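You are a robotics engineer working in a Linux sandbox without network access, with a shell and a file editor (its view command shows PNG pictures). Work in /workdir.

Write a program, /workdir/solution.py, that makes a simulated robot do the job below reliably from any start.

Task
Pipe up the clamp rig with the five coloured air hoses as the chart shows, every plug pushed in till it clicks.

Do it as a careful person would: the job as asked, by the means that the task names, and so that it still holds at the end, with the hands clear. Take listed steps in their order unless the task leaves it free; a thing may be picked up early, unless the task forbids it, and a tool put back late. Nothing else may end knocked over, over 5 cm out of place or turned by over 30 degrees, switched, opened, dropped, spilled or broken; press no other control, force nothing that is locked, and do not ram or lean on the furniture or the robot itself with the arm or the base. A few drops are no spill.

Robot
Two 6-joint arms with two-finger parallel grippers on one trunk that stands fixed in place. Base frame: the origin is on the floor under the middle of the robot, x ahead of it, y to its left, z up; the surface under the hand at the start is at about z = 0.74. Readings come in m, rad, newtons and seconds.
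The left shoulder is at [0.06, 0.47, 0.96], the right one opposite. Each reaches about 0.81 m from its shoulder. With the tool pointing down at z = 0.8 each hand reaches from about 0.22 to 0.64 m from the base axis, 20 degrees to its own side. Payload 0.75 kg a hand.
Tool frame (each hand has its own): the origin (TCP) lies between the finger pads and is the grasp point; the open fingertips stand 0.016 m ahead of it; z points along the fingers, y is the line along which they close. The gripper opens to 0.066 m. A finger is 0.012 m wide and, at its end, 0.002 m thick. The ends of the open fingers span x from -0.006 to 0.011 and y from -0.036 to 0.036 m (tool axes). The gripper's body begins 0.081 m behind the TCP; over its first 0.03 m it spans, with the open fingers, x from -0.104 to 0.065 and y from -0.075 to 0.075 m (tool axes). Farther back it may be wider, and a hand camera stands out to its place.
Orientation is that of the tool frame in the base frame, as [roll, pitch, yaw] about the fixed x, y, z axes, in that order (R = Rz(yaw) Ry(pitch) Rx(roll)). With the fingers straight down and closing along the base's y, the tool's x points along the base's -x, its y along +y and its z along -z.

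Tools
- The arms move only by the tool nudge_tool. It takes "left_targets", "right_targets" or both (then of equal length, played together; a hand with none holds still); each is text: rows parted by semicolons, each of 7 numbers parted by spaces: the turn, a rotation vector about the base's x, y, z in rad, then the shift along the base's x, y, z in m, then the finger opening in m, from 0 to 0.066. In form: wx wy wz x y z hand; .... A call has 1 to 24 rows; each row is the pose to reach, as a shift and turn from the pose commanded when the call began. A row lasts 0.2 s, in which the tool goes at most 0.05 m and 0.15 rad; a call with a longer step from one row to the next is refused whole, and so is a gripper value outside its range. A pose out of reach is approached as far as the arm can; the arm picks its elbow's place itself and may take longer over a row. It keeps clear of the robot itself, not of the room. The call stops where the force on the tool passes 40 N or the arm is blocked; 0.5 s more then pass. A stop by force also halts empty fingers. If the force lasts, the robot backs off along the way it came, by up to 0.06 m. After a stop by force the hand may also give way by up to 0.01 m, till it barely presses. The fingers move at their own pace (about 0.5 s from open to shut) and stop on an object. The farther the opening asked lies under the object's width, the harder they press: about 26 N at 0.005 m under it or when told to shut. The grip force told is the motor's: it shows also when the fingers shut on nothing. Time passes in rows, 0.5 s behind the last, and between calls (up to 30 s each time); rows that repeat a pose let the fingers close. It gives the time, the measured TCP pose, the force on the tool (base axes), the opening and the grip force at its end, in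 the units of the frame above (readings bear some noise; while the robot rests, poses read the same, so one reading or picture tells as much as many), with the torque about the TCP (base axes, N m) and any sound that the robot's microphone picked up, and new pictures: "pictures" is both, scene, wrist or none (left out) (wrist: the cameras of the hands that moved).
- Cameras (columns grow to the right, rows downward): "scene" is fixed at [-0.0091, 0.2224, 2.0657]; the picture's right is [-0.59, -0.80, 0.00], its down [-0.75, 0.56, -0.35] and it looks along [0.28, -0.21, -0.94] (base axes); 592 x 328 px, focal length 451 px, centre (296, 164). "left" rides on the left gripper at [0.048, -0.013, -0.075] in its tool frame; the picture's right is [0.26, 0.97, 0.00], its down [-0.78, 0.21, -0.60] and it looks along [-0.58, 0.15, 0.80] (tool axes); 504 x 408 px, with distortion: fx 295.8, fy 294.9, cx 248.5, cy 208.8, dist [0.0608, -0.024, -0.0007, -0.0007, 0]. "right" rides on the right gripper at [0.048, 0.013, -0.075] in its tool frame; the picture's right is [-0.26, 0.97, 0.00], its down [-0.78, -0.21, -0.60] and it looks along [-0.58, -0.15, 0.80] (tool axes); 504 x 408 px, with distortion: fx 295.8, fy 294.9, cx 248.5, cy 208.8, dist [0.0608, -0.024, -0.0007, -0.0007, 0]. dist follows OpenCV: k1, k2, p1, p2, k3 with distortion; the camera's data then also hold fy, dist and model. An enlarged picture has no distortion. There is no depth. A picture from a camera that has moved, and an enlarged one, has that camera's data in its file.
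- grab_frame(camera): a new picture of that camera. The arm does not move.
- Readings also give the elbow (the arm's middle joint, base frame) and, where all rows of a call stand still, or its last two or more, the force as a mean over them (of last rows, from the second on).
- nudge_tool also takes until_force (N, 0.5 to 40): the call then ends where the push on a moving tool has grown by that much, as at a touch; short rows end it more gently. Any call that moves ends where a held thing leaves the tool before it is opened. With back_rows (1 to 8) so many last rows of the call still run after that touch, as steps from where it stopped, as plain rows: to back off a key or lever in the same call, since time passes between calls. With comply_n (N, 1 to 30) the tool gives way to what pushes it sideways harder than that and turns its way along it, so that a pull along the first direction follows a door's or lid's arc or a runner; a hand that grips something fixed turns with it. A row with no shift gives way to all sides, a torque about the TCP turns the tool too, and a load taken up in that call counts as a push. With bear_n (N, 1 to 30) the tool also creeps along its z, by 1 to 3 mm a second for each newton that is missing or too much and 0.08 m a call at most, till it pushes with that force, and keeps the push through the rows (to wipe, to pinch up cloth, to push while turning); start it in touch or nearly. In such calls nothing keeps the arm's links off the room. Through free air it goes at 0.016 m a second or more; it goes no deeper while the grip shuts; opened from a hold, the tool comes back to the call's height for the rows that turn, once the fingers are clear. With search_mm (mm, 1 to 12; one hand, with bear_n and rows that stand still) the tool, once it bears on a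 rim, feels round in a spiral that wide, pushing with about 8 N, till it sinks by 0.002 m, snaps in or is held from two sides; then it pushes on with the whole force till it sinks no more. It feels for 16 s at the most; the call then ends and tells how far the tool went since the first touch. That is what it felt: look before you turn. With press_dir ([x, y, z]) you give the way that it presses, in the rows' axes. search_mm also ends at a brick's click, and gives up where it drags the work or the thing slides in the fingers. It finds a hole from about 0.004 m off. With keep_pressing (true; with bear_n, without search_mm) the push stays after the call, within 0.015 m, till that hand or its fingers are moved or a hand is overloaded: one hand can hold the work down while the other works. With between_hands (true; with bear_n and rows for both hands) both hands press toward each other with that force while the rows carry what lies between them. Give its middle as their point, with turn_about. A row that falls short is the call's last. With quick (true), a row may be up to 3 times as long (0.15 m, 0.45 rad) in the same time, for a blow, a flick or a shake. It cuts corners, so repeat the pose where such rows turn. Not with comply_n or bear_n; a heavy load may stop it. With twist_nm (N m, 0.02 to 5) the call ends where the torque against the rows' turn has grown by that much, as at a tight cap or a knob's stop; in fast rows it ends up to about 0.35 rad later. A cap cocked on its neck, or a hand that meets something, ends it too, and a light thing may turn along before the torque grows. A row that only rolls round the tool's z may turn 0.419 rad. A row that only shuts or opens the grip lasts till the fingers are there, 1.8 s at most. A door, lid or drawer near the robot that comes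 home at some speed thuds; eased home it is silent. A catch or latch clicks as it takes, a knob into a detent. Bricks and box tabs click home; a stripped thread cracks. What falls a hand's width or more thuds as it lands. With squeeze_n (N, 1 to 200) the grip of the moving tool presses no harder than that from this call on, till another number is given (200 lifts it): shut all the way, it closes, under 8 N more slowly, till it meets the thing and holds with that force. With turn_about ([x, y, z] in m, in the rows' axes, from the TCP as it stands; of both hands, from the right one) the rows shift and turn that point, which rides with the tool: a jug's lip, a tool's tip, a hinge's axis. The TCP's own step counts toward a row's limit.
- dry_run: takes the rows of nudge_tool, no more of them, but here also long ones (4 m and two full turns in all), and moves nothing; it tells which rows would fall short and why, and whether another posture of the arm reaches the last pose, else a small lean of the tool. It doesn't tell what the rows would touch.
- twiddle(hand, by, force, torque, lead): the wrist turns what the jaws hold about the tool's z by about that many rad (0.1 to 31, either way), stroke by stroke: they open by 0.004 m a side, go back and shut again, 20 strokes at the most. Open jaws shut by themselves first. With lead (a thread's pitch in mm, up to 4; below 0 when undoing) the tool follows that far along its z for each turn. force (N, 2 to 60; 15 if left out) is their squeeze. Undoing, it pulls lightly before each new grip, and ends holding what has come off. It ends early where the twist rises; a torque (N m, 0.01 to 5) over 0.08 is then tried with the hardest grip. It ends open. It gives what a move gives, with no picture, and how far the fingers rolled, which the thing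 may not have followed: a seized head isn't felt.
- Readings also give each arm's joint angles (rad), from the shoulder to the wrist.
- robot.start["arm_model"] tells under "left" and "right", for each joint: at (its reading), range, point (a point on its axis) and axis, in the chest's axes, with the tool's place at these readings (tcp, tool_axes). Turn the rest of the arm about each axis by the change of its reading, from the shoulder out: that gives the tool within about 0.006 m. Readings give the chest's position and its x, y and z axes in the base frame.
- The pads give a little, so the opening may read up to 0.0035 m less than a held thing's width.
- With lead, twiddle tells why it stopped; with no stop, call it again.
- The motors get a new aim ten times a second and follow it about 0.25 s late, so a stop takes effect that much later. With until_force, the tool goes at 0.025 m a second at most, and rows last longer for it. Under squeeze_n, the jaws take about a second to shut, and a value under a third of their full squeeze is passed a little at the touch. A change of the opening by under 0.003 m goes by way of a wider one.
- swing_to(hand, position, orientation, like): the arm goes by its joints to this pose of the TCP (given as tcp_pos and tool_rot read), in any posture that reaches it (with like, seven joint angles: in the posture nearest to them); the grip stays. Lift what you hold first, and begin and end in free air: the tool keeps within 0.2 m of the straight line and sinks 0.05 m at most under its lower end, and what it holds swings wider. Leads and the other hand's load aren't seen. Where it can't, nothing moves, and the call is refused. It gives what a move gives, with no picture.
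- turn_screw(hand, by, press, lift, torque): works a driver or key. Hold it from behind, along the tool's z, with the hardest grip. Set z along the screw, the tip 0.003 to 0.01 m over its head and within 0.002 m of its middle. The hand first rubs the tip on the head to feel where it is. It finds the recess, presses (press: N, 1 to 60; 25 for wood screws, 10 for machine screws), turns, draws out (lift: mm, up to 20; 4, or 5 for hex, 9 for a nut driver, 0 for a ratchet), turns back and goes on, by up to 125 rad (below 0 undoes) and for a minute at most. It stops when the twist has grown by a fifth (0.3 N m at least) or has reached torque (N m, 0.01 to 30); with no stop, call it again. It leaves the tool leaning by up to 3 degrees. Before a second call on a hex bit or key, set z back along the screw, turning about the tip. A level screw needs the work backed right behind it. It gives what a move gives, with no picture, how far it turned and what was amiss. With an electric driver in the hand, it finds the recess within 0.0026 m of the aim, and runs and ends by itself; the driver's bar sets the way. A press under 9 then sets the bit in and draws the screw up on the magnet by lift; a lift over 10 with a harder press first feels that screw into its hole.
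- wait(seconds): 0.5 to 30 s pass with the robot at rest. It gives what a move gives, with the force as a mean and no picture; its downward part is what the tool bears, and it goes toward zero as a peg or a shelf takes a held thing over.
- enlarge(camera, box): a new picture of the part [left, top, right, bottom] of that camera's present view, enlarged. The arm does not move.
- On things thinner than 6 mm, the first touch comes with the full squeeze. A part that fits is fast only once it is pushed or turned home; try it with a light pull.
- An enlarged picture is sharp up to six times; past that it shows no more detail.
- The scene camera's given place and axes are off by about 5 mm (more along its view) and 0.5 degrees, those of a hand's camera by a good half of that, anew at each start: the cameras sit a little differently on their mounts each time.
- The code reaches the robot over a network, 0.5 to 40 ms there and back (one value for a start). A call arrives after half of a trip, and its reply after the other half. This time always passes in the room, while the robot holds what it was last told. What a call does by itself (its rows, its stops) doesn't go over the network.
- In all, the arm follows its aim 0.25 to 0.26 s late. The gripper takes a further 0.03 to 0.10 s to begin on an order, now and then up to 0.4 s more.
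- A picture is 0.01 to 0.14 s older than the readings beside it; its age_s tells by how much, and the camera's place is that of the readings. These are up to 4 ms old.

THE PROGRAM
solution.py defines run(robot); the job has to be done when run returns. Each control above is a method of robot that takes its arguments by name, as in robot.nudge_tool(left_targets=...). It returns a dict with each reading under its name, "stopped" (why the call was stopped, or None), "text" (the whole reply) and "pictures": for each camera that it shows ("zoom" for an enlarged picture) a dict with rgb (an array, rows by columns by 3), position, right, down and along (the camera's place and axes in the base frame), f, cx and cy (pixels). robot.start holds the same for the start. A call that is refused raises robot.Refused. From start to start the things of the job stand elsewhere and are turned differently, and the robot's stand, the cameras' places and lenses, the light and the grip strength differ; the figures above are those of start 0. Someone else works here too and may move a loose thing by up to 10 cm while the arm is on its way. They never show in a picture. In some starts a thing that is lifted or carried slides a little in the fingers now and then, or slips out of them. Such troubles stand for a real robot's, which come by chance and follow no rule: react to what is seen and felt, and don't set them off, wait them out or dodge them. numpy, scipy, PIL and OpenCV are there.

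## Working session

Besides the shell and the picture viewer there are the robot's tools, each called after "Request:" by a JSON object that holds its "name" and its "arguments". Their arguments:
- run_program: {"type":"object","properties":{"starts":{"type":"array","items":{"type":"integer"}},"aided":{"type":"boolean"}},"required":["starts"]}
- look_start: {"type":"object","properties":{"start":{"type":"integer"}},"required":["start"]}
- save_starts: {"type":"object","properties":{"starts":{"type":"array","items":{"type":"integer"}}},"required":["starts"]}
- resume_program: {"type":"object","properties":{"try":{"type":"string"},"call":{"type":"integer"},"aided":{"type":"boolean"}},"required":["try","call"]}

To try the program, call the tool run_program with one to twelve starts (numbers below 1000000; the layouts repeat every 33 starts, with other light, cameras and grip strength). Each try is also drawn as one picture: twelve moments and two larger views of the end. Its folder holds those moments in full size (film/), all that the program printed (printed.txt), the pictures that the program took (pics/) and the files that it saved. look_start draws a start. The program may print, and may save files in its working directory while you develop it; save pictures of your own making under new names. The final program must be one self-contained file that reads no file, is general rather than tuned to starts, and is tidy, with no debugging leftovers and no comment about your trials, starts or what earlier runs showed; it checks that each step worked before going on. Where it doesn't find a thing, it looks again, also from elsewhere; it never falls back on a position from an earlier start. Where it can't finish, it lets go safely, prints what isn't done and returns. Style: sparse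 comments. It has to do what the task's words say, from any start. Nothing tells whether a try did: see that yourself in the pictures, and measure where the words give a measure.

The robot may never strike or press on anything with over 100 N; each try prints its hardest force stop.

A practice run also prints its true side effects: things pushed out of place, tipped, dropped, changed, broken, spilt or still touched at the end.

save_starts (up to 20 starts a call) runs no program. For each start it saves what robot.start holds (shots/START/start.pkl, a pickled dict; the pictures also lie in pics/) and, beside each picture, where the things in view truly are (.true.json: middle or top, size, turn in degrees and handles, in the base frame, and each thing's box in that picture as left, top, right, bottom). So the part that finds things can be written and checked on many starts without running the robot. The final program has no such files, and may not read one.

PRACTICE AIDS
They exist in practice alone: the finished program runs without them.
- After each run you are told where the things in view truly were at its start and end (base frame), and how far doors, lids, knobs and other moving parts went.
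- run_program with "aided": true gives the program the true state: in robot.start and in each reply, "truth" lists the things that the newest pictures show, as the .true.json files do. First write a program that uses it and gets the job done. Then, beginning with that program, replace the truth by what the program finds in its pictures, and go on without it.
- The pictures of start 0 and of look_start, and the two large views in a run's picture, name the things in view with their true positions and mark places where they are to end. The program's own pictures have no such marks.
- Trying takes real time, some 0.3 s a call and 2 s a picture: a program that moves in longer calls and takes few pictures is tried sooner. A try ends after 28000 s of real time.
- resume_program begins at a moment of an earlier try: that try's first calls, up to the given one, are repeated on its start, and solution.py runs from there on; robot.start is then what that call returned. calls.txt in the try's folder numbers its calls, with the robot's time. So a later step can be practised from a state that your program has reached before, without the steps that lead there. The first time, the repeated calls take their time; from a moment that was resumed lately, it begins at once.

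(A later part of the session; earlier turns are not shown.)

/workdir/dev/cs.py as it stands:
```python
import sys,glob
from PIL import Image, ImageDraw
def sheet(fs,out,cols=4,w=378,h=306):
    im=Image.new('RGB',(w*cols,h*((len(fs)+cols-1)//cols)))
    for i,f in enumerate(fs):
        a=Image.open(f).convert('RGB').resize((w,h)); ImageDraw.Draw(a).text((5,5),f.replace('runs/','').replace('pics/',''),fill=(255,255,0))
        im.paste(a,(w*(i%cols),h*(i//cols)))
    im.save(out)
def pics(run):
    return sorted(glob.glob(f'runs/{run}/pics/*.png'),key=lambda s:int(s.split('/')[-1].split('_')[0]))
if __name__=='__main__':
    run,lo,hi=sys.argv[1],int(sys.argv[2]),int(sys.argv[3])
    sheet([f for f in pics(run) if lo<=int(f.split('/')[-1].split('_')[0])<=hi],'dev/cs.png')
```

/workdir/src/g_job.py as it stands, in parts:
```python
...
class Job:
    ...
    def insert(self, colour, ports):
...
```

Request:
{"name": "run_program", "arguments": {"starts": [493,485,488,462,463,464,471,473,486,470,472]}}

```text
start 493: the program ran to its end; ended at 785 s after 540 calls; force stops 0; side effects: none; picture: runs/053_start493/film.png
truly, at the start (base frame, m): red air hose middle [0.505, -0.323, 0.744]; red hose plug middle [0.395, -0.304, 0.747], turned 159.0 degrees; red hose plug middle [0.41, -0.264, 0.747], turned 160.0 degrees; blue air hose middle [0.527, 0.265, 0.75]; blue hose plug middle [0.43, 0.309, 0.749], turned 43.0 degrees; blue hose plug middle [0.448, 0.34, 0.748], turned 42.0 degrees; yellow air hose middle [0.478, -0.469, 0.744]; yellow hose plug middle [0.369, -0.444, 0.747], turned 156.0 degrees; yellow hose plug middle [0.386, -0.405, 0.747], turned 157.0 degrees; green air hose middle [0.561, 0.26, 0.747]; green hose plug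 middle [0.472, 0.195, 0.748], turned 125.0 degrees; green hose plug middle [0.463, 0.21, 0.748], turned 101.0 degrees; white air hose middle [0.372, -0.152, 0.744]; white hose plug middle [0.319, -0.059, 0.747], turned 119.0 degrees; white hose plug middle [0.356, -0.039, 0.747], turned 118.0 degrees
truly, at the end (base frame, m): red air hose middle [0.576, 0.05, 0.914]; red hose plug middle [0.568, 0.011, 0.8], turned 23.0 degrees; red hose plug middle [0.568, 0.095, 0.81], turned -35.0 degrees; blue air hose middle [0.511, -0.025, 0.908]; blue hose plug middle [0.568, -0.037, 0.8], turned 105.0 degrees; blue hose plug middle [0.46, -0.017, 0.8], turned 102.0 degrees; yellow air hose middle [0.53, -0.016, 0.899]; yellow hose plug middle [0.568, -0.085, 0.8], turned 59.0 degrees; yellow hose plug middle [0.46, 0.037, 0.8], turned -97.0 degrees; green air hose middle [0.52, -0.111, 0.907]; green hose plug middle [0.568, -0.133, 0.8], turned 82.0 degrees; green hose plug middle [0.46, -0.108, 0.8], turned -17.0 degrees; white air hose middle [0.522, -0.173, 0.907]; white hose plug middle [0.567, -0.181, 0.801], turned 43.0 degrees; white hose plug middle [0.46, -0.162, 0.8], turned 83.0 degrees
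All five hoses have clicked in at both ends.

start 485: the program ran to its end; ended at 2648 s after 1598 calls; force stops 0; side effects: ar red hose a is still touched; ar red hose b is still touched; ar red hose is still touched; picture: runs/053_start485/film.png
truly, at the start (base frame, m): red air hose middle [0.43, -0.159, 0.785]; red hose plug middle [0.37, -0.237, 0.748], turned 38.0 degrees; red hose plug middle [0.345, -0.203, 0.748], turned -140.0 degrees; blue air hose middle [0.516, 0.388, 0.744]; blue hose plug middle [0.418, 0.336, 0.747], turned -141.0 degrees; yellow air hose middle [0.518, -0.344, 0.744]; yellow hose plug middle [0.439, -0.424, 0.747], turned -145.0 degrees; yellow hose plug middle [0.415, -0.389, 0.747], turned -144.0 degrees; green air hose middle [0.495, 0.265, 0.744]; green hose plug middle [0.411, 0.191, 0.747], turned -151.0 degrees; green hose plug middle [0.39, 0.228, 0.747], turned -149.0 degrees; white air hose middle [0.367, -0.011, 0.744]; white hose plug middle [0.32, 0.091, 0.747], turned 103.0 degrees; white hose plug middle [0.361, 0.101, 0.747], turned 105.0 degrees
truly, at the end (base frame, m): red air hose middle [-0.124, 0.023, 0.868]; red hose plug middle [-0.038, 0.088, 0.84], turned 54.0 degrees; red hose plug middle [-0.022, 0.025, 0.84], turned 38.0 degrees; blue air hose middle [0.524, -0.013, 0.903]; blue hose plug middle [0.568, -0.037, 0.8], turned 97.0 degrees; blue hose plug middle [0.46, -0.017, 0.8], turned -60.0 degrees; yellow air hose middle [0.505, -0.027, 0.895]; yellow hose plug middle [0.46, 0.037, 0.8], turned 88.0 degrees; yellow hose plug middle [0.568, -0.085, 0.8], turned 69.0 degrees; green air hose middle [0.519, -0.112, 0.907]; green hose plug middle [0.568, -0.133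, 0.8], turned 85.0 degrees; green hose plug middle [0.46, -0.108, 0.801], turned -17.0 degrees; white air hose middle [0.516, -0.168, 0.908]; white hose plug middle [0.568, -0.181, 0.8], turned 44.0 degrees; white hose plug middle [0.46, -0.162, 0.8], turned 64.0 degrees
red hose: a move was stopped: stopped in row 1 (right hand): the held thing left the tool; the commanded pose is now the measured one
red hose: the plug in the right hand is not held
red hose: the plug in the right hand can't be brought to its port
red hose: the plug in the left hand hangs its hose so that the far plug can't be gripped
red hose: the red plug is no longer where it was
red hose: no loose red plug was found that can be gripped
red hose: no loose red plug was found that can be gripped
red hose: no loose red plug was found that can be gripped
red hose: no loose red plug was found that can be gripped
red hose: no loose red plug was found that can be gripped
red hose: no loose red plug was found that can be gripped
red hose: no loose red plug was found that can be gripped
red hose: no loose red plug was found that can be gripped
red hose: no loose red plug was found that can be gripped
red hose: no loose red plug was found that can be gripped
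red hose: no loose red plug was found that can be gripped
red hose: no loose red plug was found that can be gripped
red hose: no loose red plug was found that can be gripped
red hose: no loose red plug was found that can be gripped
red hose: no loose red plug was found that can be gripped
red hose: no loose red plug was found that can be gripped
red hose: no loose red plug was found that can be gripped
red hose: no loose red plug was found that can be gripped
red hose: no loose red plug was found that can be gripped
red hose: no loose red plug was found that can be gripped
red hose: no loose red plug was found that can be gripped
red hose: no loose red plug was found that can be gripped
red hose: no loose red plug was found that can be gripped
red hose: no loose red plug was found that can be gripped
red hose: no loose red plug was found that can be gripped
Not done: the red hose isn't in port S.
Not done: the red hose isn't in port P.

start 488: the program ran to its end; ended at 3281 s after 1806 calls; force stops 7, the hardest at 47 N; side effects: none; picture: runs/053_start488/film.png
truly, at the start (base frame, m): red air hose middle [0.392, -0.213, 0.752]; red hose plug middle [0.293, -0.24, 0.748], turned 174.0 degrees; red hose plug middle [0.279, -0.201, 0.747], turned -157.0 degrees; blue air hose middle [0.522, 0.282, 0.744]; blue hose plug middle [0.411, 0.265, 0.747], turned 177.0 degrees; blue hose plug middle [0.413, 0.307, 0.747], turned 179.0 degrees; yellow air hose middle [0.42, -0.453, 0.744]; yellow hose plug middle [0.309, -0.442, 0.747], turned 164.0 degrees; yellow hose plug middle [0.32, -0.402, 0.747], turned 165.0 degrees; green air hose middle [0.365, 0.146, 0.744]; green hose plug middle [0.272, 0.095, 0.748], turned 160.0 degrees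; green hose plug middle [0.287, 0.134, 0.747], turned 154.0 degrees; white air hose middle [0.285, -0.162, 0.749]; white hose plug middle [0.267, -0.053, 0.747], turned 81.0 degrees; white hose plug middle [0.309, -0.054, 0.748], turned 86.0 degrees; hose chart middle [0.688, 0.041, 0.873], turned -79.0 degrees
truly, at the end (base frame, m): red air hose middle [0.449, 0.109, 0.825]; red hose plug middle [0.518, 0.095, 0.81], turned 74.0 degrees; red hose plug middle [0.344, 0.163, 0.749], turned 96.0 degrees; blue air hose middle [0.469, -0.018, 0.907]; blue hose plug middle [0.518, -0.037, 0.8], turned 101.0 degrees; blue hose plug middle [0.41, -0.017, 0.8], turned -34.0 degrees; yellow air hose middle [0.509, 0.005, 0.85]; yellow hose plug middle [0.518, -0.085, 0.8], turned 65.0 degrees; yellow hose plug middle [0.41, 0.036, 0.801], turned -100.0 degrees; green air hose middle [0.455, -0.064, 0.861]; green hose plug middle [0.518, -0.133, 0.8], turned 68.0 degrees; green hose plug middle [0.41, -0.108, 0.8], turned -12.0 degrees; white air hose middle [0.463, -0.171, 0.894]; white hose plug middle [0.41, -0.162, 0.8], turned 90.0 degrees; white hose plug middle [0.517, -0.181, 0.8], turned 48.0 degrees
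pped: stopped in row 1 (right hand): the force on the tool passed its limit at 40 N (the readings are from after the stop); the commanded pose is now the measured one
red hose: a move was stopped: stopped in row 1 (right hand): the held thing left the tool; the commanded pose is now the measured one
red hose: a move was stopped: stopped in row 12 (right hand): the force on the tool passed its limit at 40 N (the readings are from after the stop); the commanded pose is now the measured one
red hose: something is in the way to the red plug
red hose: something is in the way to the red plug
red hose: a move was stopped: stopped in row 1 (right hand): the held thing left the tool; the commanded pose is now the measured one
blue hose: something is in the way to the blue plug
white hose: a move was stopped: stopped in row 1 (right hand): the force on the tool passed its limit at 40 N (the readings are from after the stop); the commanded pose is now the measured one
red hose: a move was stopped: stopped in row 8 (right hand): the held thing left the tool; the commanded pose is now the measured one
red hose: the plug in the right hand has to be laid down better
red hose: the red hose wasn't caught
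red hose: the red hose wasn't caught
red hose: the red plug is no longer where it was
red hose: the red hose wasn't caught
red hose: the red hose wasn't caught
red hose: the red plug is no longer where it was
red hose: a move was stopped: stopped in row 1 (left hand): the force on the tool passed its limit at 47 N (the readings are from after the stop); the commanded pose is now the measured one
red hose: a move was stopped: stopped in row 1 (left hand): the force on the tool passed its limit at 40 N (the readings are from after the stop); the commanded pose is now the measured one
red hose: no loose red plug was found that can be gripped
red hose: the plug in the left hand hangs by its hose and has to be set down
red hose: the plug in the left hand hangs by its hose and has to be set down
red hose: the plug in the left hand hangs by its hose and has to be set down
red hose: the red plug is no longer where it was
red hose: the plug in the left hand hangs by its hose and has to be set down
red hose: no loose red plug was found that can be gripped
red hose: the plug in the left hand hangs by its hose and has to be set down
red hose: the plug in the left hand hangs by its hose and has to be set down
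red hose: the red hose wasn't caught
Not done: the red hose isn't in port P.

start 462: the program ran to its end; ended at 769 s after 532 calls; force stops 0; side effects: none; picture: runs/053_start462/film.png
truly, at the start (base frame, m): red air hose middle [0.536, -0.268, 0.744]; red hose plug middle [0.44, -0.326, 0.748], turned -154.0 degrees; red hose plug middle [0.425, -0.287, 0.747], turned -158.0 degrees; blue air hose middle [0.496, 0.279, 0.744]; blue hose plug middle [0.389, 0.312, 0.747], turned 151.0 degrees; blue hose plug middle [0.409, 0.349, 0.747], turned 153.0 degrees; yellow air hose middle [0.399, -0.344, 0.744]; yellow hose plug middle [0.295, -0.336, 0.747], turned -180.0 degrees; yellow hose plug middle [0.296, -0.294, 0.748], turned 178.0 degrees; green air hose middle [0.418, 0.157, 0.744]; green hose plug middle [0.305, 0.174, 0.747], turned 146.0 degrees; green hose plug middle [0.329, 0.209, 0.747], turned 144.0 degrees; white air hose middle [0.271, -0.177, 0.744]; white hose plug middle [0.25, -0.067, 0.747], turned 89.0 degrees; white hose plug middle [0.292, -0.067, 0.747], turned 91.0 degrees
truly, at the end (base frame, m): red air hose middle [0.515, 0.042, 0.914]; red hose plug middle [0.518, 0.011, 0.8], turned 22.0 degrees; red hose plug middle [0.518, 0.096, 0.811], turned -99.0 degrees; blue air hose middle [0.472, -0.016, 0.905]; blue hose plug middle [0.518, -0.037, 0.8], turned 90.0 degrees; blue hose plug middle [0.41, -0.016, 0.8], turned -73.0 degrees; yellow air hose middle [0.472, -0.029, 0.902]; yellow hose plug middle [0.518, -0.085, 0.8], turned 61.0 degrees; yellow hose plug middle [0.41, 0.037, 0.8], turned -44.0 degrees; green air hose middle [0.462, -0.093, 0.9]; green hose plug middle [0.518, -0.133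, 0.8], turned 90.0 degrees; green hose plug middle [0.41, -0.108, 0.8], turned -23.0 degrees; white air hose middle [0.464, -0.173, 0.899]; white hose plug middle [0.41, -0.162, 0.8], turned 64.0 degrees; white hose plug middle [0.517, -0.181, 0.8], turned 54.0 degrees
red hose: the plug in the right hand can't be brought to its port
All five hoses have clicked in at both ends.

start 463: the program ran to its end; ended at 757 s after 541 calls; force stops 0; side effects: none; picture: runs/053_start463/film.png
truly, at the start (base frame, m): red air hose middle [0.467, -0.302, 0.744]; red hose plug middle [0.36, -0.271, 0.747], turned 153.0 degrees; red hose plug middle [0.379, -0.234, 0.747], turned 154.0 degrees; blue air hose middle [0.442, 0.375, 0.744]; blue hose plug middle [0.339, 0.33, 0.747], turned -168.0 degrees; blue hose plug middle [0.33, 0.371, 0.747], turned -166.0 degrees; yellow air hose middle [0.432, -0.372, 0.744]; yellow hose plug middle [0.321, -0.39, 0.747], turned 178.0 degrees; yellow hose plug middle [0.322, -0.348, 0.747], turned 179.0 degrees; green air hose middle [0.39, 0.275, 0.744]; green hose plug middle [0.279, 0.26, 0.747], turned 176.0 degrees; green hose plug middle [0.281, 0.302, 0.747], turned 177.0 degrees; white hose plug middle [0.26, 0.022, 0.747], turned 79.0 degrees; white hose plug middle [0.301, 0.015, 0.747], turned 80.0 degrees; hose chart middle [0.772, 0.004, 0.873], turned -77.0 degrees
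truly, at the end (base frame, m): red air hose middle [0.522, 0.099, 0.914]; red hose plug middle [0.518, 0.061, 0.8], turned 64.0 degrees; red hose plug middle [0.518, 0.146, 0.81], turned -87.0 degrees; blue air hose middle [0.463, 0.017, 0.908]; blue hose plug middle [0.41, 0.033, 0.8], turned -75.0 degrees; blue hose plug middle [0.518, 0.013, 0.8], turned -122.0 degrees; yellow air hose middle [0.481, 0.034, 0.898]; yellow hose plug middle [0.518, -0.035, 0.8], turned 64.0 degrees; yellow hose plug middle [0.41, 0.087, 0.8], turned -100.0 degrees; green air hose middle [0.47, -0.06, 0.907]; green hose plug middle [0.518, -0.083, 0.8], turned 93.0 degrees; white air hose middle [0.463, -0.118, 0.899]; white hose plug middle [0.41, -0.111, 0.8], turned 132.0 degrees; white hose plug middle [0.518, -0.131, 0.8], turned 73.0 degrees
white hose: something is in the way to the white plug
All five hoses have clicked in at both ends.

start 464: the program ran to its end; ended at 837 s after 588 calls; force stops 0; side effects: none; picture: runs/053_start464/film.png
truly, at the start (base frame, m): red air hose middle [0.404, -0.198, 0.784]; red hose plug middle [0.341, -0.266, 0.748], turned 147.0 degrees; red hose plug middle [0.316, -0.233, 0.748], turned 147.0 degrees; blue air hose middle [0.421, 0.245, 0.744]; blue hose plug middle [0.32, 0.292, 0.747], turned 144.0 degrees; blue hose plug middle [0.344, 0.326, 0.747], turned 144.0 degrees; yellow air hose middle [0.526, -0.375, 0.744]; yellow hose plug middle [0.439, -0.446, 0.747], turned -152.0 degrees; yellow hose plug middle [0.419, -0.409, 0.747], turned -151.0 degrees; green air hose middle [0.417, 0.131, 0.753]; green hose plug middle [0.308, 0.113, 0.748], turned -13.0 degrees; green hose plug middle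 [0.315, 0.155, 0.747], turned 172.0 degrees; white air hose middle [0.267, -0.142, 0.744]; white hose plug middle [0.263, -0.03, 0.747], turned 81.0 degrees; white hose plug middle [0.304, -0.037, 0.747], turned 81.0 degrees; hose chart middle [0.687, -0.024, 0.873], turned -87.0 degrees
truly, at the end (base frame, m): red air hose middle [0.544, 0.028, 0.896]; red hose plug middle [0.518, 0.095, 0.811], turned 103.0 degrees; red hose plug middle [0.518, 0.011, 0.8], turned 110.0 degrees; blue air hose middle [0.46, -0.019, 0.907]; blue hose plug middle [0.41, -0.017, 0.8], turned -77.0 degrees; blue hose plug middle [0.518, -0.037, 0.8], turned -53.0 degrees; yellow air hose middle [0.47, -0.016, 0.897]; yellow hose plug middle [0.41, 0.037, 0.8], turned 115.0 degrees; yellow hose plug middle [0.518, -0.085, 0.8], turned 72.0 degrees; green air hose middle [0.472, -0.108, 0.903]; green hose plug middle [0.518, -0.133, 0.8], turned 139.0 degrees; green hose plug middle [0.41, -0.108, 0.8], turned -20.0 degrees; white air hose middle [0.464, -0.17, 0.899]; white hose plug middle [0.41, -0.162, 0.8], turned 119.0 degrees; white hose plug middle [0.518, -0.181, 0.8], turned 64.0 degrees
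red hose: the plug in the right hand is not held
red hose: the plug in the right hand has to be laid down better
All five hoses have clicked in at both ends.

start 471: the program ran to its end; ended at 932 s after 649 calls; force stops 0; side effects: none; picture: runs/053_start471/film.png
truly, at the start (base frame, m): red air hose middle [0.324, -0.319, 0.744]; red hose plug middle [0.225, -0.266, 0.747], turned 163.0 degrees; blue air hose middle [0.35, 0.363, 0.744]; blue hose plug middle [0.254, 0.307, 0.747], turned -161.0 degrees; blue hose plug middle [0.239, 0.346, 0.747], turned -160.0 degrees; yellow air hose middle [0.473, -0.443, 0.744]; yellow hose plug middle [0.373, -0.395, 0.747], turned 141.0 degrees; yellow hose plug middle [0.395, -0.362, 0.749], turned 92.0 degrees; green air hose middle [0.485, 0.164, 0.744]; green hose plug middle [0.372, 0.163, 0.747], turned 168.0 degrees; green hose plug middle [0.381, 0.204, 0.747], turned 168.0 degrees; white air hose middle [0.272, -0.158, 0.744]; white hose plug middle [0.248, -0.046, 0.747], turned 126.0 degrees; hose chart middle [0.688, -0.147, 0.873], turned -103.0 degrees
truly, at the end (base frame, m): red air hose middle [0.477, 0.047, 0.914]; red hose plug middle [0.468, 0.011, 0.8], turned 34.0 degrees; red hose plug middle [0.467, 0.095, 0.811], turned -27.0 degrees; blue air hose middle [0.421, -0.017, 0.905]; blue hose plug middle [0.468, -0.037, 0.8], turned 93.0 degrees; blue hose plug middle [0.36, -0.017, 0.8], turned -81.0 degrees; yellow air hose middle [0.43, -0.017, 0.898]; yellow hose plug middle [0.468, -0.085, 0.8], turned 65.0 degrees; yellow hose plug middle [0.36, 0.036, 0.8], turned -112.0 degrees; green air hose middle [0.418, -0.109, 0.907]; green hose plug middle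 [0.468, -0.133, 0.8], turned 100.0 degrees; green hose plug middle [0.36, -0.108, 0.8], turned -5.0 degrees; white air hose middle [0.43, -0.172, 0.906]; white hose plug middle [0.468, -0.181, 0.8], turned 63.0 degrees; white hose plug middle [0.36, -0.162, 0.8], turned 90.0 degrees
All five hoses have clicked in at both ends.

start 473: the program ran to its end; ended at 750 s after 496 calls; force stops 0; side effects: none; picture: runs/053_start473/film.png
truly, at the start (base frame, m): red air hose middle [0.419, -0.26, 0.744]; red hose plug middle [0.308, -0.271, 0.747], turned 175.0 degrees; red hose plug middle [0.312, -0.229, 0.747], turned 175.0 degrees; blue air hose middle [0.591, 0.259, 0.744]; blue hose plug middle [0.48, 0.245, 0.747], turned 175.0 degrees; blue hose plug middle [0.483, 0.287, 0.747], turned 177.0 degrees; yellow air hose middle [0.526, -0.389, 0.744]; yellow hose plug middle [0.417, -0.417, 0.747], turned -177.0 degrees; yellow hose plug middle [0.415, -0.375, 0.747], turned -176.0 degrees; green air hose middle [0.425, 0.141, 0.744]; green hose plug middle [0.316, 0.114, 0.748], turned 161.0 degrees; green hose plug middle [0.333, 0.152, 0.747], turned 154.0 degrees; white air hose middle [0.296, -0.103, 0.744]; white hose plug middle [0.32, 0.006, 0.747], turned 65.0 degrees; white hose plug middle [0.358, -0.01, 0.747], turned 67.0 degrees
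truly, at the end (base frame, m): red air hose middle [0.574, 0.045, 0.914]; red hose plug middle [0.568, 0.011, 0.8], turned 22.0 degrees; red hose plug middle [0.567, 0.095, 0.811], turned -38.0 degrees; blue air hose middle [0.514, -0.011, 0.906]; blue hose plug middle [0.568, -0.037, 0.8], turned 101.0 degrees; blue hose plug middle [0.46, -0.017, 0.8], turned -19.0 degrees; yellow air hose middle [0.523, -0.016, 0.896]; yellow hose plug middle [0.46, 0.037, 0.8], turned 117.0 degrees; yellow hose plug middle [0.568, -0.085, 0.8], turned 63.0 degrees; green air hose middle [0.508, -0.075, 0.883]; green hose plug middle [0.568, -0.133, 0.8], turned 67.0 degrees; green hose plug middle [0.46, -0.107, 0.8], turned -14.0 degrees; white air hose middle [0.511, -0.17, 0.901]; white hose plug middle [0.461, -0.162, 0.8], turned 154.0 degrees; white hose plug middle [0.567, -0.181, 0.801], turned 81.0 degrees
All five hoses have clicked in at both ends.

start 486: the program ran to its end; ended at 770 s after 516 calls; force stops 0; side effects: none; picture: runs/053_start486/film.png
truly, at the start (base frame, m): red air hose middle [0.345, -0.28, 0.744]; blue air hose middle [0.412, 0.393, 0.744]; blue hose plug middle [0.317, 0.333, 0.747], turned -160.0 degrees; blue hose plug middle [0.302, 0.372, 0.747], turned -158.0 degrees; yellow air hose middle [0.344, -0.485, 0.744]; yellow hose plug middle [0.252, -0.42, 0.747], turned 156.0 degrees; green air hose middle [0.464, 0.201, 0.744]; green hose plug middle [0.361, 0.2, 0.747], turned 163.0 degrees; green hose plug middle [0.373, 0.24, 0.747], turned 158.0 degrees; white air hose middle [0.276, -0.01, 0.744]; white hose plug middle [0.233, 0.088, 0.747], turned 112.0 degrees; white hose plug middle [0.272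, 0.104, 0.747], turned 112.0 degrees; hose chart middle [0.651, 0.057, 0.873], turned -78.0 degrees
truly, at the end (base frame, m): red air hose middle [0.472, 0.05, 0.914]; red hose plug middle [0.468, 0.011, 0.8], turned 27.0 degrees; red hose plug middle [0.467, 0.095, 0.811], turned -35.0 degrees; blue air hose middle [0.424, -0.009, 0.902]; blue hose plug middle [0.468, -0.037, 0.8], turned 100.0 degrees; blue hose plug middle [0.36, -0.016, 0.8], turned -73.0 degrees; yellow air hose middle [0.424, -0.019, 0.903]; yellow hose plug middle [0.468, -0.084, 0.8], turned 59.0 degrees; yellow hose plug middle [0.36, 0.037, 0.8], turned -68.0 degrees; green air hose middle [0.43, -0.166, 0.878]; green hose plug middle [0.468, -0.133, 0.8], turned -124.0 degrees; white air hose middle [0.425, -0.177, 0.907]; white hose plug middle [0.468, -0.181, 0.8], turned 50.0 degrees; white hose plug middle [0.361, -0.162, 0.8], turned 64.0 degrees
All five hoses have clicked in at both ends.

start 470: the program ran to its end; ended at 905 s after 555 calls; force stops 0; side effects: none; picture: runs/053_start470/film.png
truly, at the start (base frame, m): red air hose middle [0.374, -0.255, 0.744]; red hose plug middle [0.271, -0.234, 0.747], turned 170.0 degrees; red hose plug middle [0.279, -0.192, 0.747], turned 169.0 degrees; blue air hose middle [0.5, 0.351, 0.744]; blue hose plug middle [0.41, 0.285, 0.747], turned -155.0 degrees; blue hose plug middle [0.392, 0.323, 0.747], turned -154.0 degrees; yellow air hose middle [0.491, -0.365, 0.744]; yellow hose plug middle [0.384, -0.4, 0.747], turned -173.0 degrees; yellow hose plug middle [0.379, -0.358, 0.747], turned -172.0 degrees; green air hose middle [0.392, 0.154, 0.746]; green hose plug middle [0.294, 0.116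, 0.747], turned 101.0 degrees; green hose plug middle [0.319, 0.149, 0.748], turned -39.0 degrees; white air hose middle [0.318, -0.099, 0.744]; white hose plug middle [0.272, 0.003, 0.747], turned 102.0 degrees; white hose plug middle [0.313, 0.013, 0.747], turned 104.0 degrees
truly, at the end (base frame, m): red air hose middle [0.516, 0.038, 0.912]; red hose plug middle [0.518, 0.011, 0.8], turned 10.0 degrees; red hose plug middle [0.518, 0.096, 0.81], turned -24.0 degrees; blue air hose middle [0.476, -0.012, 0.902]; blue hose plug middle [0.518, -0.037, 0.8], turned 91.0 degrees; blue hose plug middle [0.41, -0.017, 0.8], turned -73.0 degrees; yellow air hose middle [0.451, -0.035, 0.887]; yellow hose plug middle [0.41, 0.037, 0.8], turned 81.0 degrees; yellow hose plug middle [0.518, -0.085, 0.8], turned 67.0 degrees; green air hose middle [0.453, -0.088, 0.879]; green hose plug middle [0.518, -0.133, 0.8], turned 162.0 degrees; green hose plug middle [0.41, -0.108, 0.8], turned -9.0 degrees; white air hose middle [0.466, -0.168, 0.908]; white hose plug middle [0.518, -0.181, 0.8], turned 51.0 degrees; white hose plug middle [0.411, -0.162, 0.8], turned 69.0 degrees
green hose: the plug in the right hand is not held
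green hose: the plug in the right hand is not held
All five hoses have clicked in at both ends.

start 472: the program ran to its end; ended at 1024 s after 691 calls; force stops 1, the hardest at 50 N; side effects: none; picture: runs/053_start472/film.png
truly, at the start (base frame, m): red air hose middle [0.354, -0.262, 0.745]; red hose plug middle [0.323, -0.231, 0.748], turned 33.0 degrees; red hose plug middle [0.301, -0.198, 0.748], turned -143.0 degrees; blue air hose middle [0.404, 0.253, 0.751]; blue hose plug middle [0.331, 0.335, 0.748], turned -58.0 degrees; blue hose plug middle [0.347, 0.347, 0.747], turned 134.0 degrees; yellow air hose middle [0.534, -0.408, 0.744]; yellow hose plug middle [0.433, -0.458, 0.747], turned -165.0 degrees; yellow hose plug middle [0.422, -0.417, 0.747], turned -164.0 degrees; green air hose middle [0.376, 0.249, 0.746]; green hose plug middle [0.301, 0.168, 0.748], turned 131.0 degrees; green hose plug middle [0.283, 0.189, 0.748], turned 145.0 degrees; white air hose middle [0.281, -0.169, 0.744]; white hose plug middle [0.269, -0.085, 0.747], turned 79.0 degrees; white hose plug middle [0.31, -0.094, 0.747], turned 83.0 degrees; hose chart middle [0.751, -0.164, 0.873], turned -87.0 degrees
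truly, at the end (base frame, m): red air hose middle [0.549, 0.022, 0.808]; red hose plug middle [0.518, 0.011, 0.8], turned 68.0 degrees; red hose plug middle [0.518, 0.095, 0.81], turned -73.0 degrees; blue air hose middle [0.458, -0.042, 0.907]; blue hose plug middle [0.41, -0.017, 0.801], turned -83.0 degrees; blue hose plug middle [0.518, -0.037, 0.8], turned -123.0 degrees; yellow air hose middle [0.478, -0.014, 0.895]; yellow hose plug middle [0.411, 0.037, 0.8], turned 79.0 degrees; yellow hose plug middle [0.518, -0.085, 0.8], turned 66.0 degrees; green air hose middle [0.469, -0.113, 0.908]; green hose plug middle [0.517, -0.133, 0.8], turned 89.0 degrees; white air hose middle [0.438, -0.185, 0.856]; white hose plug middle [0.41, -0.162, 0.8], turned -142.0 degrees; white hose plug middle [0.518, -0.181, 0.8], turned 58.0 degrees
red hose: the left arm can't reach that far
blue hose: a move was stopped: stopped in row 1 (left hand): the force on the tool passed its limit at 50 N (the readings are from after the stop); the commanded pose is now the measured one
All five hoses have clicked in at both ends.
```

```bash
cd /workdir; cut -c1-150 runs/053_start488/printed.txt | head -16; for r in 485 488 472; do echo == $r; grep -v "nudge_tool$\|grab_frame$\|enlarge$" runs/053_start$r/calls.txt | head -40| xargs; done; python3 - <<'E'
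import sys
sys.path.insert(0,'dev')
from cs import pics,sheet
fs=[f for f in pics('053_start485') if 50<=int(f.split('/')[-1].split('_')[0])]
sheet(fs[:35],'dev/cs.png',7,270,218)
sheet(fs[35:70],'dev/cs2.png',7,270,218)
sheet(fs[70:105],'dev/cs3.png',7,270,218)
E
```

```text
red hose: something is in the way to the red plug
red hose: a move was stopped: stopped in row 7 (right hand): the force on the tool passed its limit at 40 N (the readings are from after the stop); th
red hose: a move was stopped: stopped in row 7 (right hand): the force on the tool passed its limit at 40 N (the readings are from after the stop); th
red hose: something is in the way to the red plug
red hose: a move was stopped: stopped in row 1 (right hand): the force on the tool passed its limit at 40 N (the readings are from after the stop); th
red hose: a move was stopped: stopped in row 1 (right hand): the held thing left the tool; the commanded pose is now the measured one
red hose: a move was stopped: stopped in row 12 (right hand): the force on the tool passed its limit at 40 N (the readings are from after the stop); t
red hose: something is in the way to the red plug
red hose: something is in the way to the red plug
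red hose: a move was stopped: stopped in row 1 (right hand): the held thing left the tool; the commanded pose is now the measured one
blue hose: something is in the way to the blue plug
white hose: a move was stopped: stopped in row 1 (right hand): the force on the tool passed its limit at 40 N (the readings are from after the stop); 
red hose: a move was stopped: stopped in row 8 (right hand): the held thing left the tool; the commanded pose is now the measured one
red hose: the plug in the right hand has to be laid down better
red hose: the red hose wasn't caught
red hose: the red hose wasn't caught
== 485
3 3.6 s swing_to 6 6.8 s swing_to 63 98.1 s swing_to 64 98.8 s swing_to 145 223.2 s wait 166 266.2 s wait 182 303.4 s wait 198 344.7 s wait 492 872.0 s wait 579 987.0 s wait 660 1099.7 s wait 741 1220.1 s wait
== 488
3 3.8 s swing_to 6 7.0 s swing_to 61 96.8 s swing_to 62 97.5 s swing_to 66 101.6 s swing_to 67 102.3 s swing_to 142 216.3 s swing_to 143 217.0 s swing_to 189 285.7 s swing_to 190 286.5 s swing_to 231 348.1 s swing_to 232 348.9 s swing_to 355 530.1 s swing_to 356 530.9 s swing_to 390 591.1 s wait 412 626.2 s wait 492 735.6 s wait 577 850.6 s wait 668 980.4 s swing_to 669 981.1 s swing_to 717 1078.8 s wait 842 1263.8 s swing_to 843 1264.5 s swing_to 931 1402.4 s wait 1204 1987.4 s swing_to 1205 1988.1 s swing_to 1232 2066.9 s swing_to 1233 2067.6 s swing_to
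== 472
3 4.0 s swing_to 6 7.2 s swing_to 68 109.9 s wait 84 151.0 s wait 109 198.4 s wait 125 245.3 s wait 252 407.1 s wait 342 517.5 s swing_to 343 518.3 s swing_to 382 587.2 s wait 493 730.8 s wait 581 863.5 s wait
```

View /workdir/dev/cs.png

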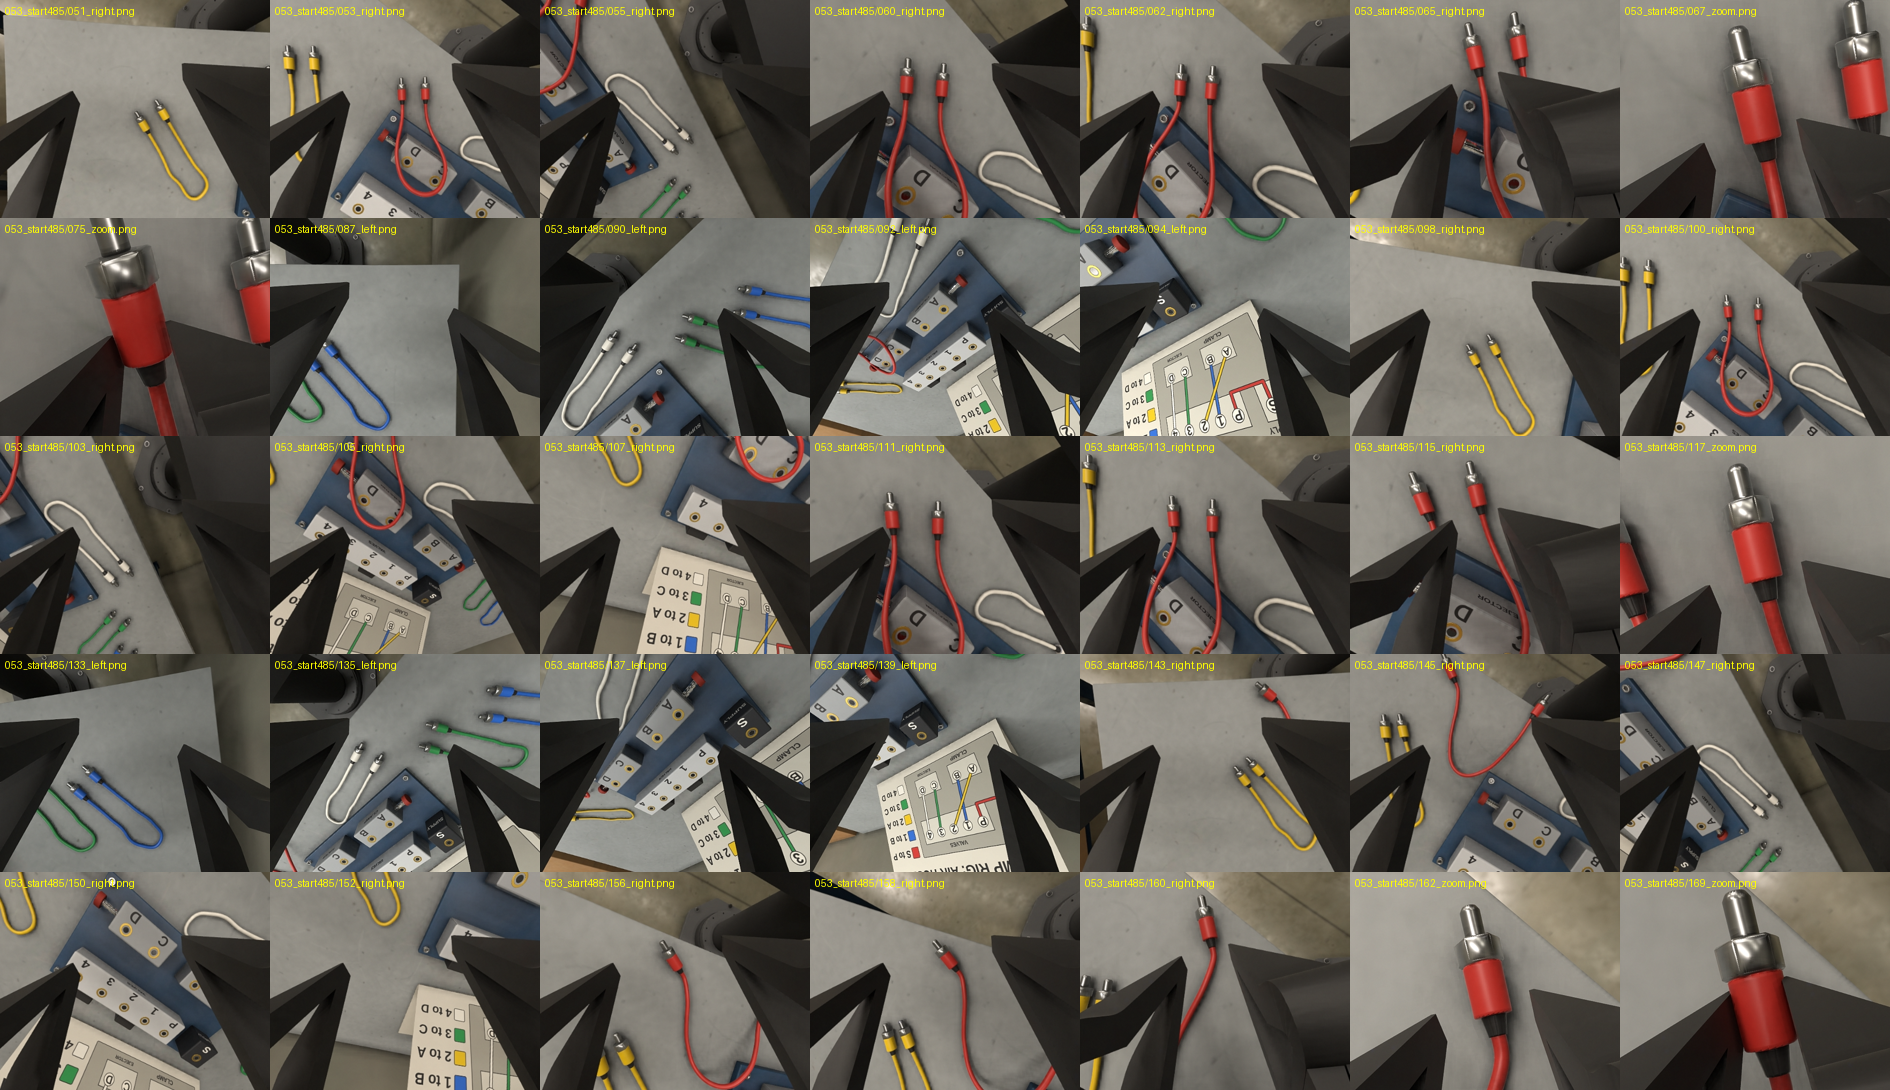

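View /workdir/dev/cs2.png

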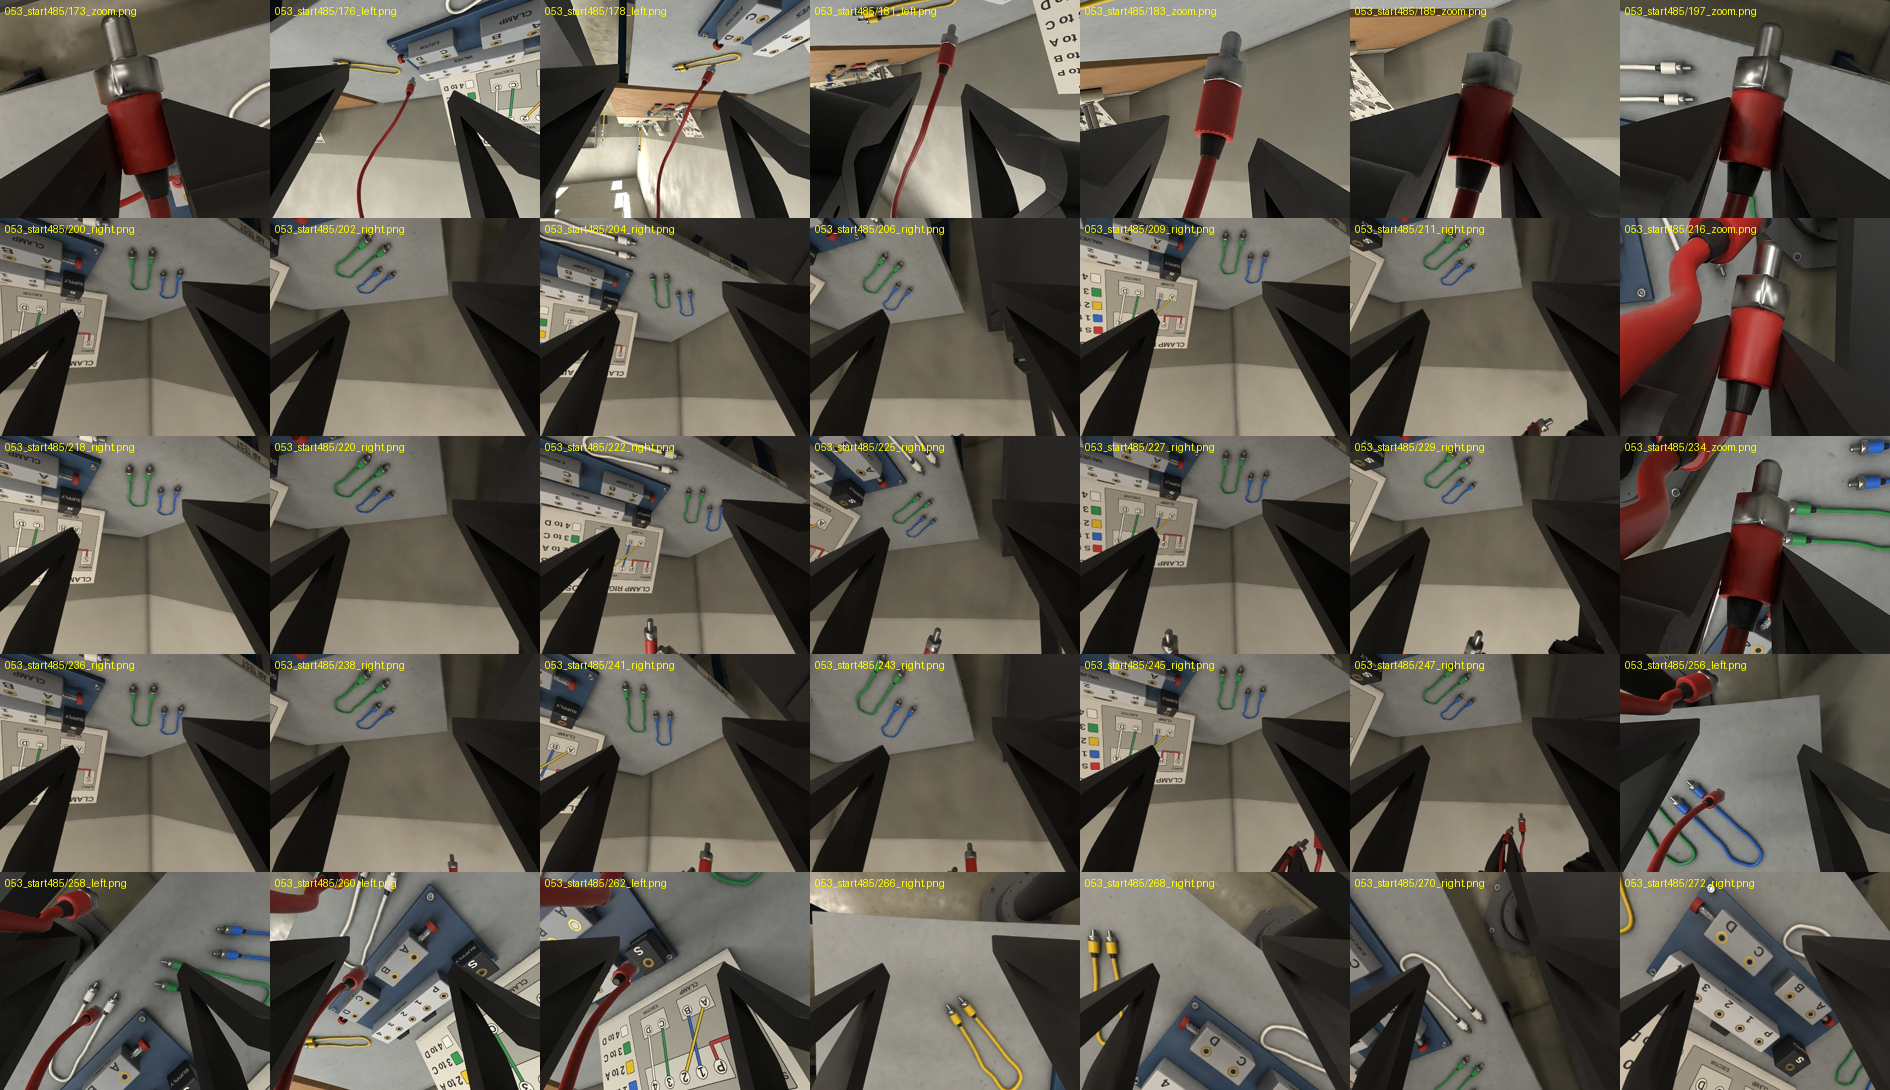

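```bash
cd /workdir && sed -n 48,72p runs/053_start488/calls.txt | xargs -n 20; python3 - <<'E'
import sys
sys.path.insert(0,'dev')
from cs import pics,sheet
fs=[f for f in pics('053_start488') if 50<=int(f.split('/')[-1].split('_')[0])<400 and 'left' not in f]
z=[i for i,f in enumerate(fs) if 'zoom' in f]
keep=sorted({j for i in z for j in (i-2,i-1,i)})
sheet([fs[j] for j in keep][:30],'dev/cs.png',6,315,255)
E
grep -n "def share" -A19 solution.py; grep -n "def locate" -A26 solution.py; sed -n 995,1022p solution.py
```

```text
48 82.5 s grab_frame 49 84.2 s nudge_tool 50 84.2 s grab_frame 51 88.4 s nudge_tool 52 88.4 s grab_frame
53 90.3 s nudge_tool 54 90.3 s enlarge 55 91.2 s nudge_tool 56 91.2 s enlarge 57 92.7 s nudge_tool
58 93.4 s nudge_tool 59 94.3 s nudge_tool 60 96.1 s nudge_tool 61 96.8 s swing_to 62 97.5 s swing_to
63 98.2 s nudge_tool 64 99.2 s nudge_tool 65 100.9 s nudge_tool 66 101.6 s swing_to 67 102.3 s swing_to
68 103.2 s nudge_tool 69 104.2 s nudge_tool 70 105.9 s nudge_tool 71 111.2 s nudge_tool 72 114.5 s nudge_tool
1828:    def share(self, ports):
1829-        """Which holding hand takes which port, and how it leans there; the right hand comes first."""
1830-        hands = {port: self.room.hands_for(port) for port in ports}
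1831-        holders = [arm for arm in reversed(self.arms.values()) if arm.held]
1832-        able = [arm for arm in holders if any(arm in hands[port] for port in ports)] or holders
1833-        leans = {(arm, port): arm in hands[port] and self.room.leans(arm, arm.held, self.cal.port(port)) for arm in able for port in ports}
1834-        plans = []
1835-        for order in itertools.permutations(ports, len(able)):
1836-            pairs, crossed = list(zip(able, order)), max(0, PORTS[order[0]][1] - PORTS[order[-1]][1])
1837-            if crossed < 0.03 and all(leans[pair] for pair in pairs):
1838-                cost = sum(leans[pair][0][0] for pair in pairs) + 100 * crossed - 40 * PORTS[order[0]][0] * (len(able) < len(holders))
1839-                plans.append((cost, [(*pair, leans[pair][0][1]) for pair in pairs]))
1840-        if not plans:
1841-            stuck = [arm for arm in able if not leans[arm, near_port(arm, ports)]]
1842-            raise BadGrip((stuck or able)[-1], "can't be brought to its port")
1843-        plan = min(plans, key=lambda plan: plan[0])[1]
1844-        # A hand that has no port within easy reach only bears its end for the time being.
1845-        return plan + [(arm, next(p for p in ports if p != plan[0][1]), -2.5 * MIRROR[arm.hand]) for arm in holders if arm not in able]
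1846-
1847-    def waiting_place(self, arm, port, lean, partner):
1617:    def locate(self, colour):
1618-        """Yields loose plugs of one hose, place by place, with the near pictures that show them."""
1619-        anchor = self.room.anchor
1620-        if anchor is not None and not self.overview:
1621-            views = self.look_round()
1622-            plugs = find_plugs(views, colour, (anchor - 0.22) * [1, 1, 0] + TABLE * UP, anchor + [0.22, 0.22, 0.02], keep=6)
1623-            yield from (([plug], views) for plug in self.loose(plugs)[:1] if plug.score > 0.33)
1624-        if not self.overview:
1625-            self.survey()
1626-        low, high = [0.1, -0.8, TABLE + 0.002], [0.8, 0.8, TABLE + (0.12 if self.setbacks or anchor is not None else 0.02)]
1627-        leads = distinct(self.loose(plug for view in self.overview for plug in find_plugs([view], colour, low, high)), 0.06)
1628-        for lead in sorted(leads, key=self.doubt)[:5]:
1629-            for arm in sorted(self.arms.values(), key=lambda a: norm(shoulder(a.hand) - lead.centre)):
1630-                views = [self.look_down(arm, lead.centre, 0.2, slope, 0.23) for slope in (-0.25, 0.25)]
1631-                views = [view for view in views if view]
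1632-                if views:
1633-                    break
1634-            low, high = (lead.centre - 0.15) * [1, 1, 0] + (TABLE - 0.012) * UP, lead.centre + [0.15, 0.15, 0.08]
1635-            plugs = self.loose(find_plugs(views, colour, low, high))
1636-            plugs = [polish(views, colour, plug) for plug in plugs if plug.score > max(0.35, 0.65 * plugs[0].score)]
1637-            if plugs:
1638-                yield plugs[:2], views
1639-            self.park(arm)
1640-
1641-    # Gripping
1642-
1643-    def refind(self, view, colour, plug):
                      [(-36, 156, -40), (18, 204, 10)], [(-158, -143, -52), (41, 214, -40)], [(18, -100, -40), (43, 100, -2)],
                      [(-129, -143, -40), (-105, 190, -8)], [(18, 165, -52), (110, 195, 0)]]) / 1000
PLATFORM = np.array([[(-0.5, -0.6, 0.0), (0.18, 0.6, 0.825)]])
HOSE_LENGTH = 0.33
GRIP_AT = -0.0105
RELEASE = 0.025
SLANT = np.radians(50)
DOWN = np.diag([-1.0, 1.0, -1.0])


def park_pose(hand):
    return np.array([0.30, -0.40 * MIRROR[hand], 1.06]), DOWN


def lattice(xs, ys, zs):
    return np.array(list(itertools.product(xs, ys, zs)), float) / 1000


HAND_BODY = np.vstack([lattice((-30, 0, 30), range(-75, 76, 25), (-81, -110)), lattice((48, 65), (-22, 0, 22), (-68, -95)),
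                       lattice((-97, -65), (-25, 0, 25), (-98,)), lattice((-104, -70), (-25, 25), (-118, -150)),
                       lattice((-35, 35), (-40, 40), (-150, -200))])


def finger_points(opening):
    return np.array([(x, side * y, 0.016 - back) for back in (0, 0.012, 0.026, 0.042, 0.06, 0.08) for side in (-1, 1)
                     for x in (-0.0021 - 0.33 * min(back, 0.06), 0.0079 + 0.22 * min(back, 0.06))
                     for y in (opening / 2, opening / 2 + 0.002 + 0.42 * min(back, 0.06))])
```

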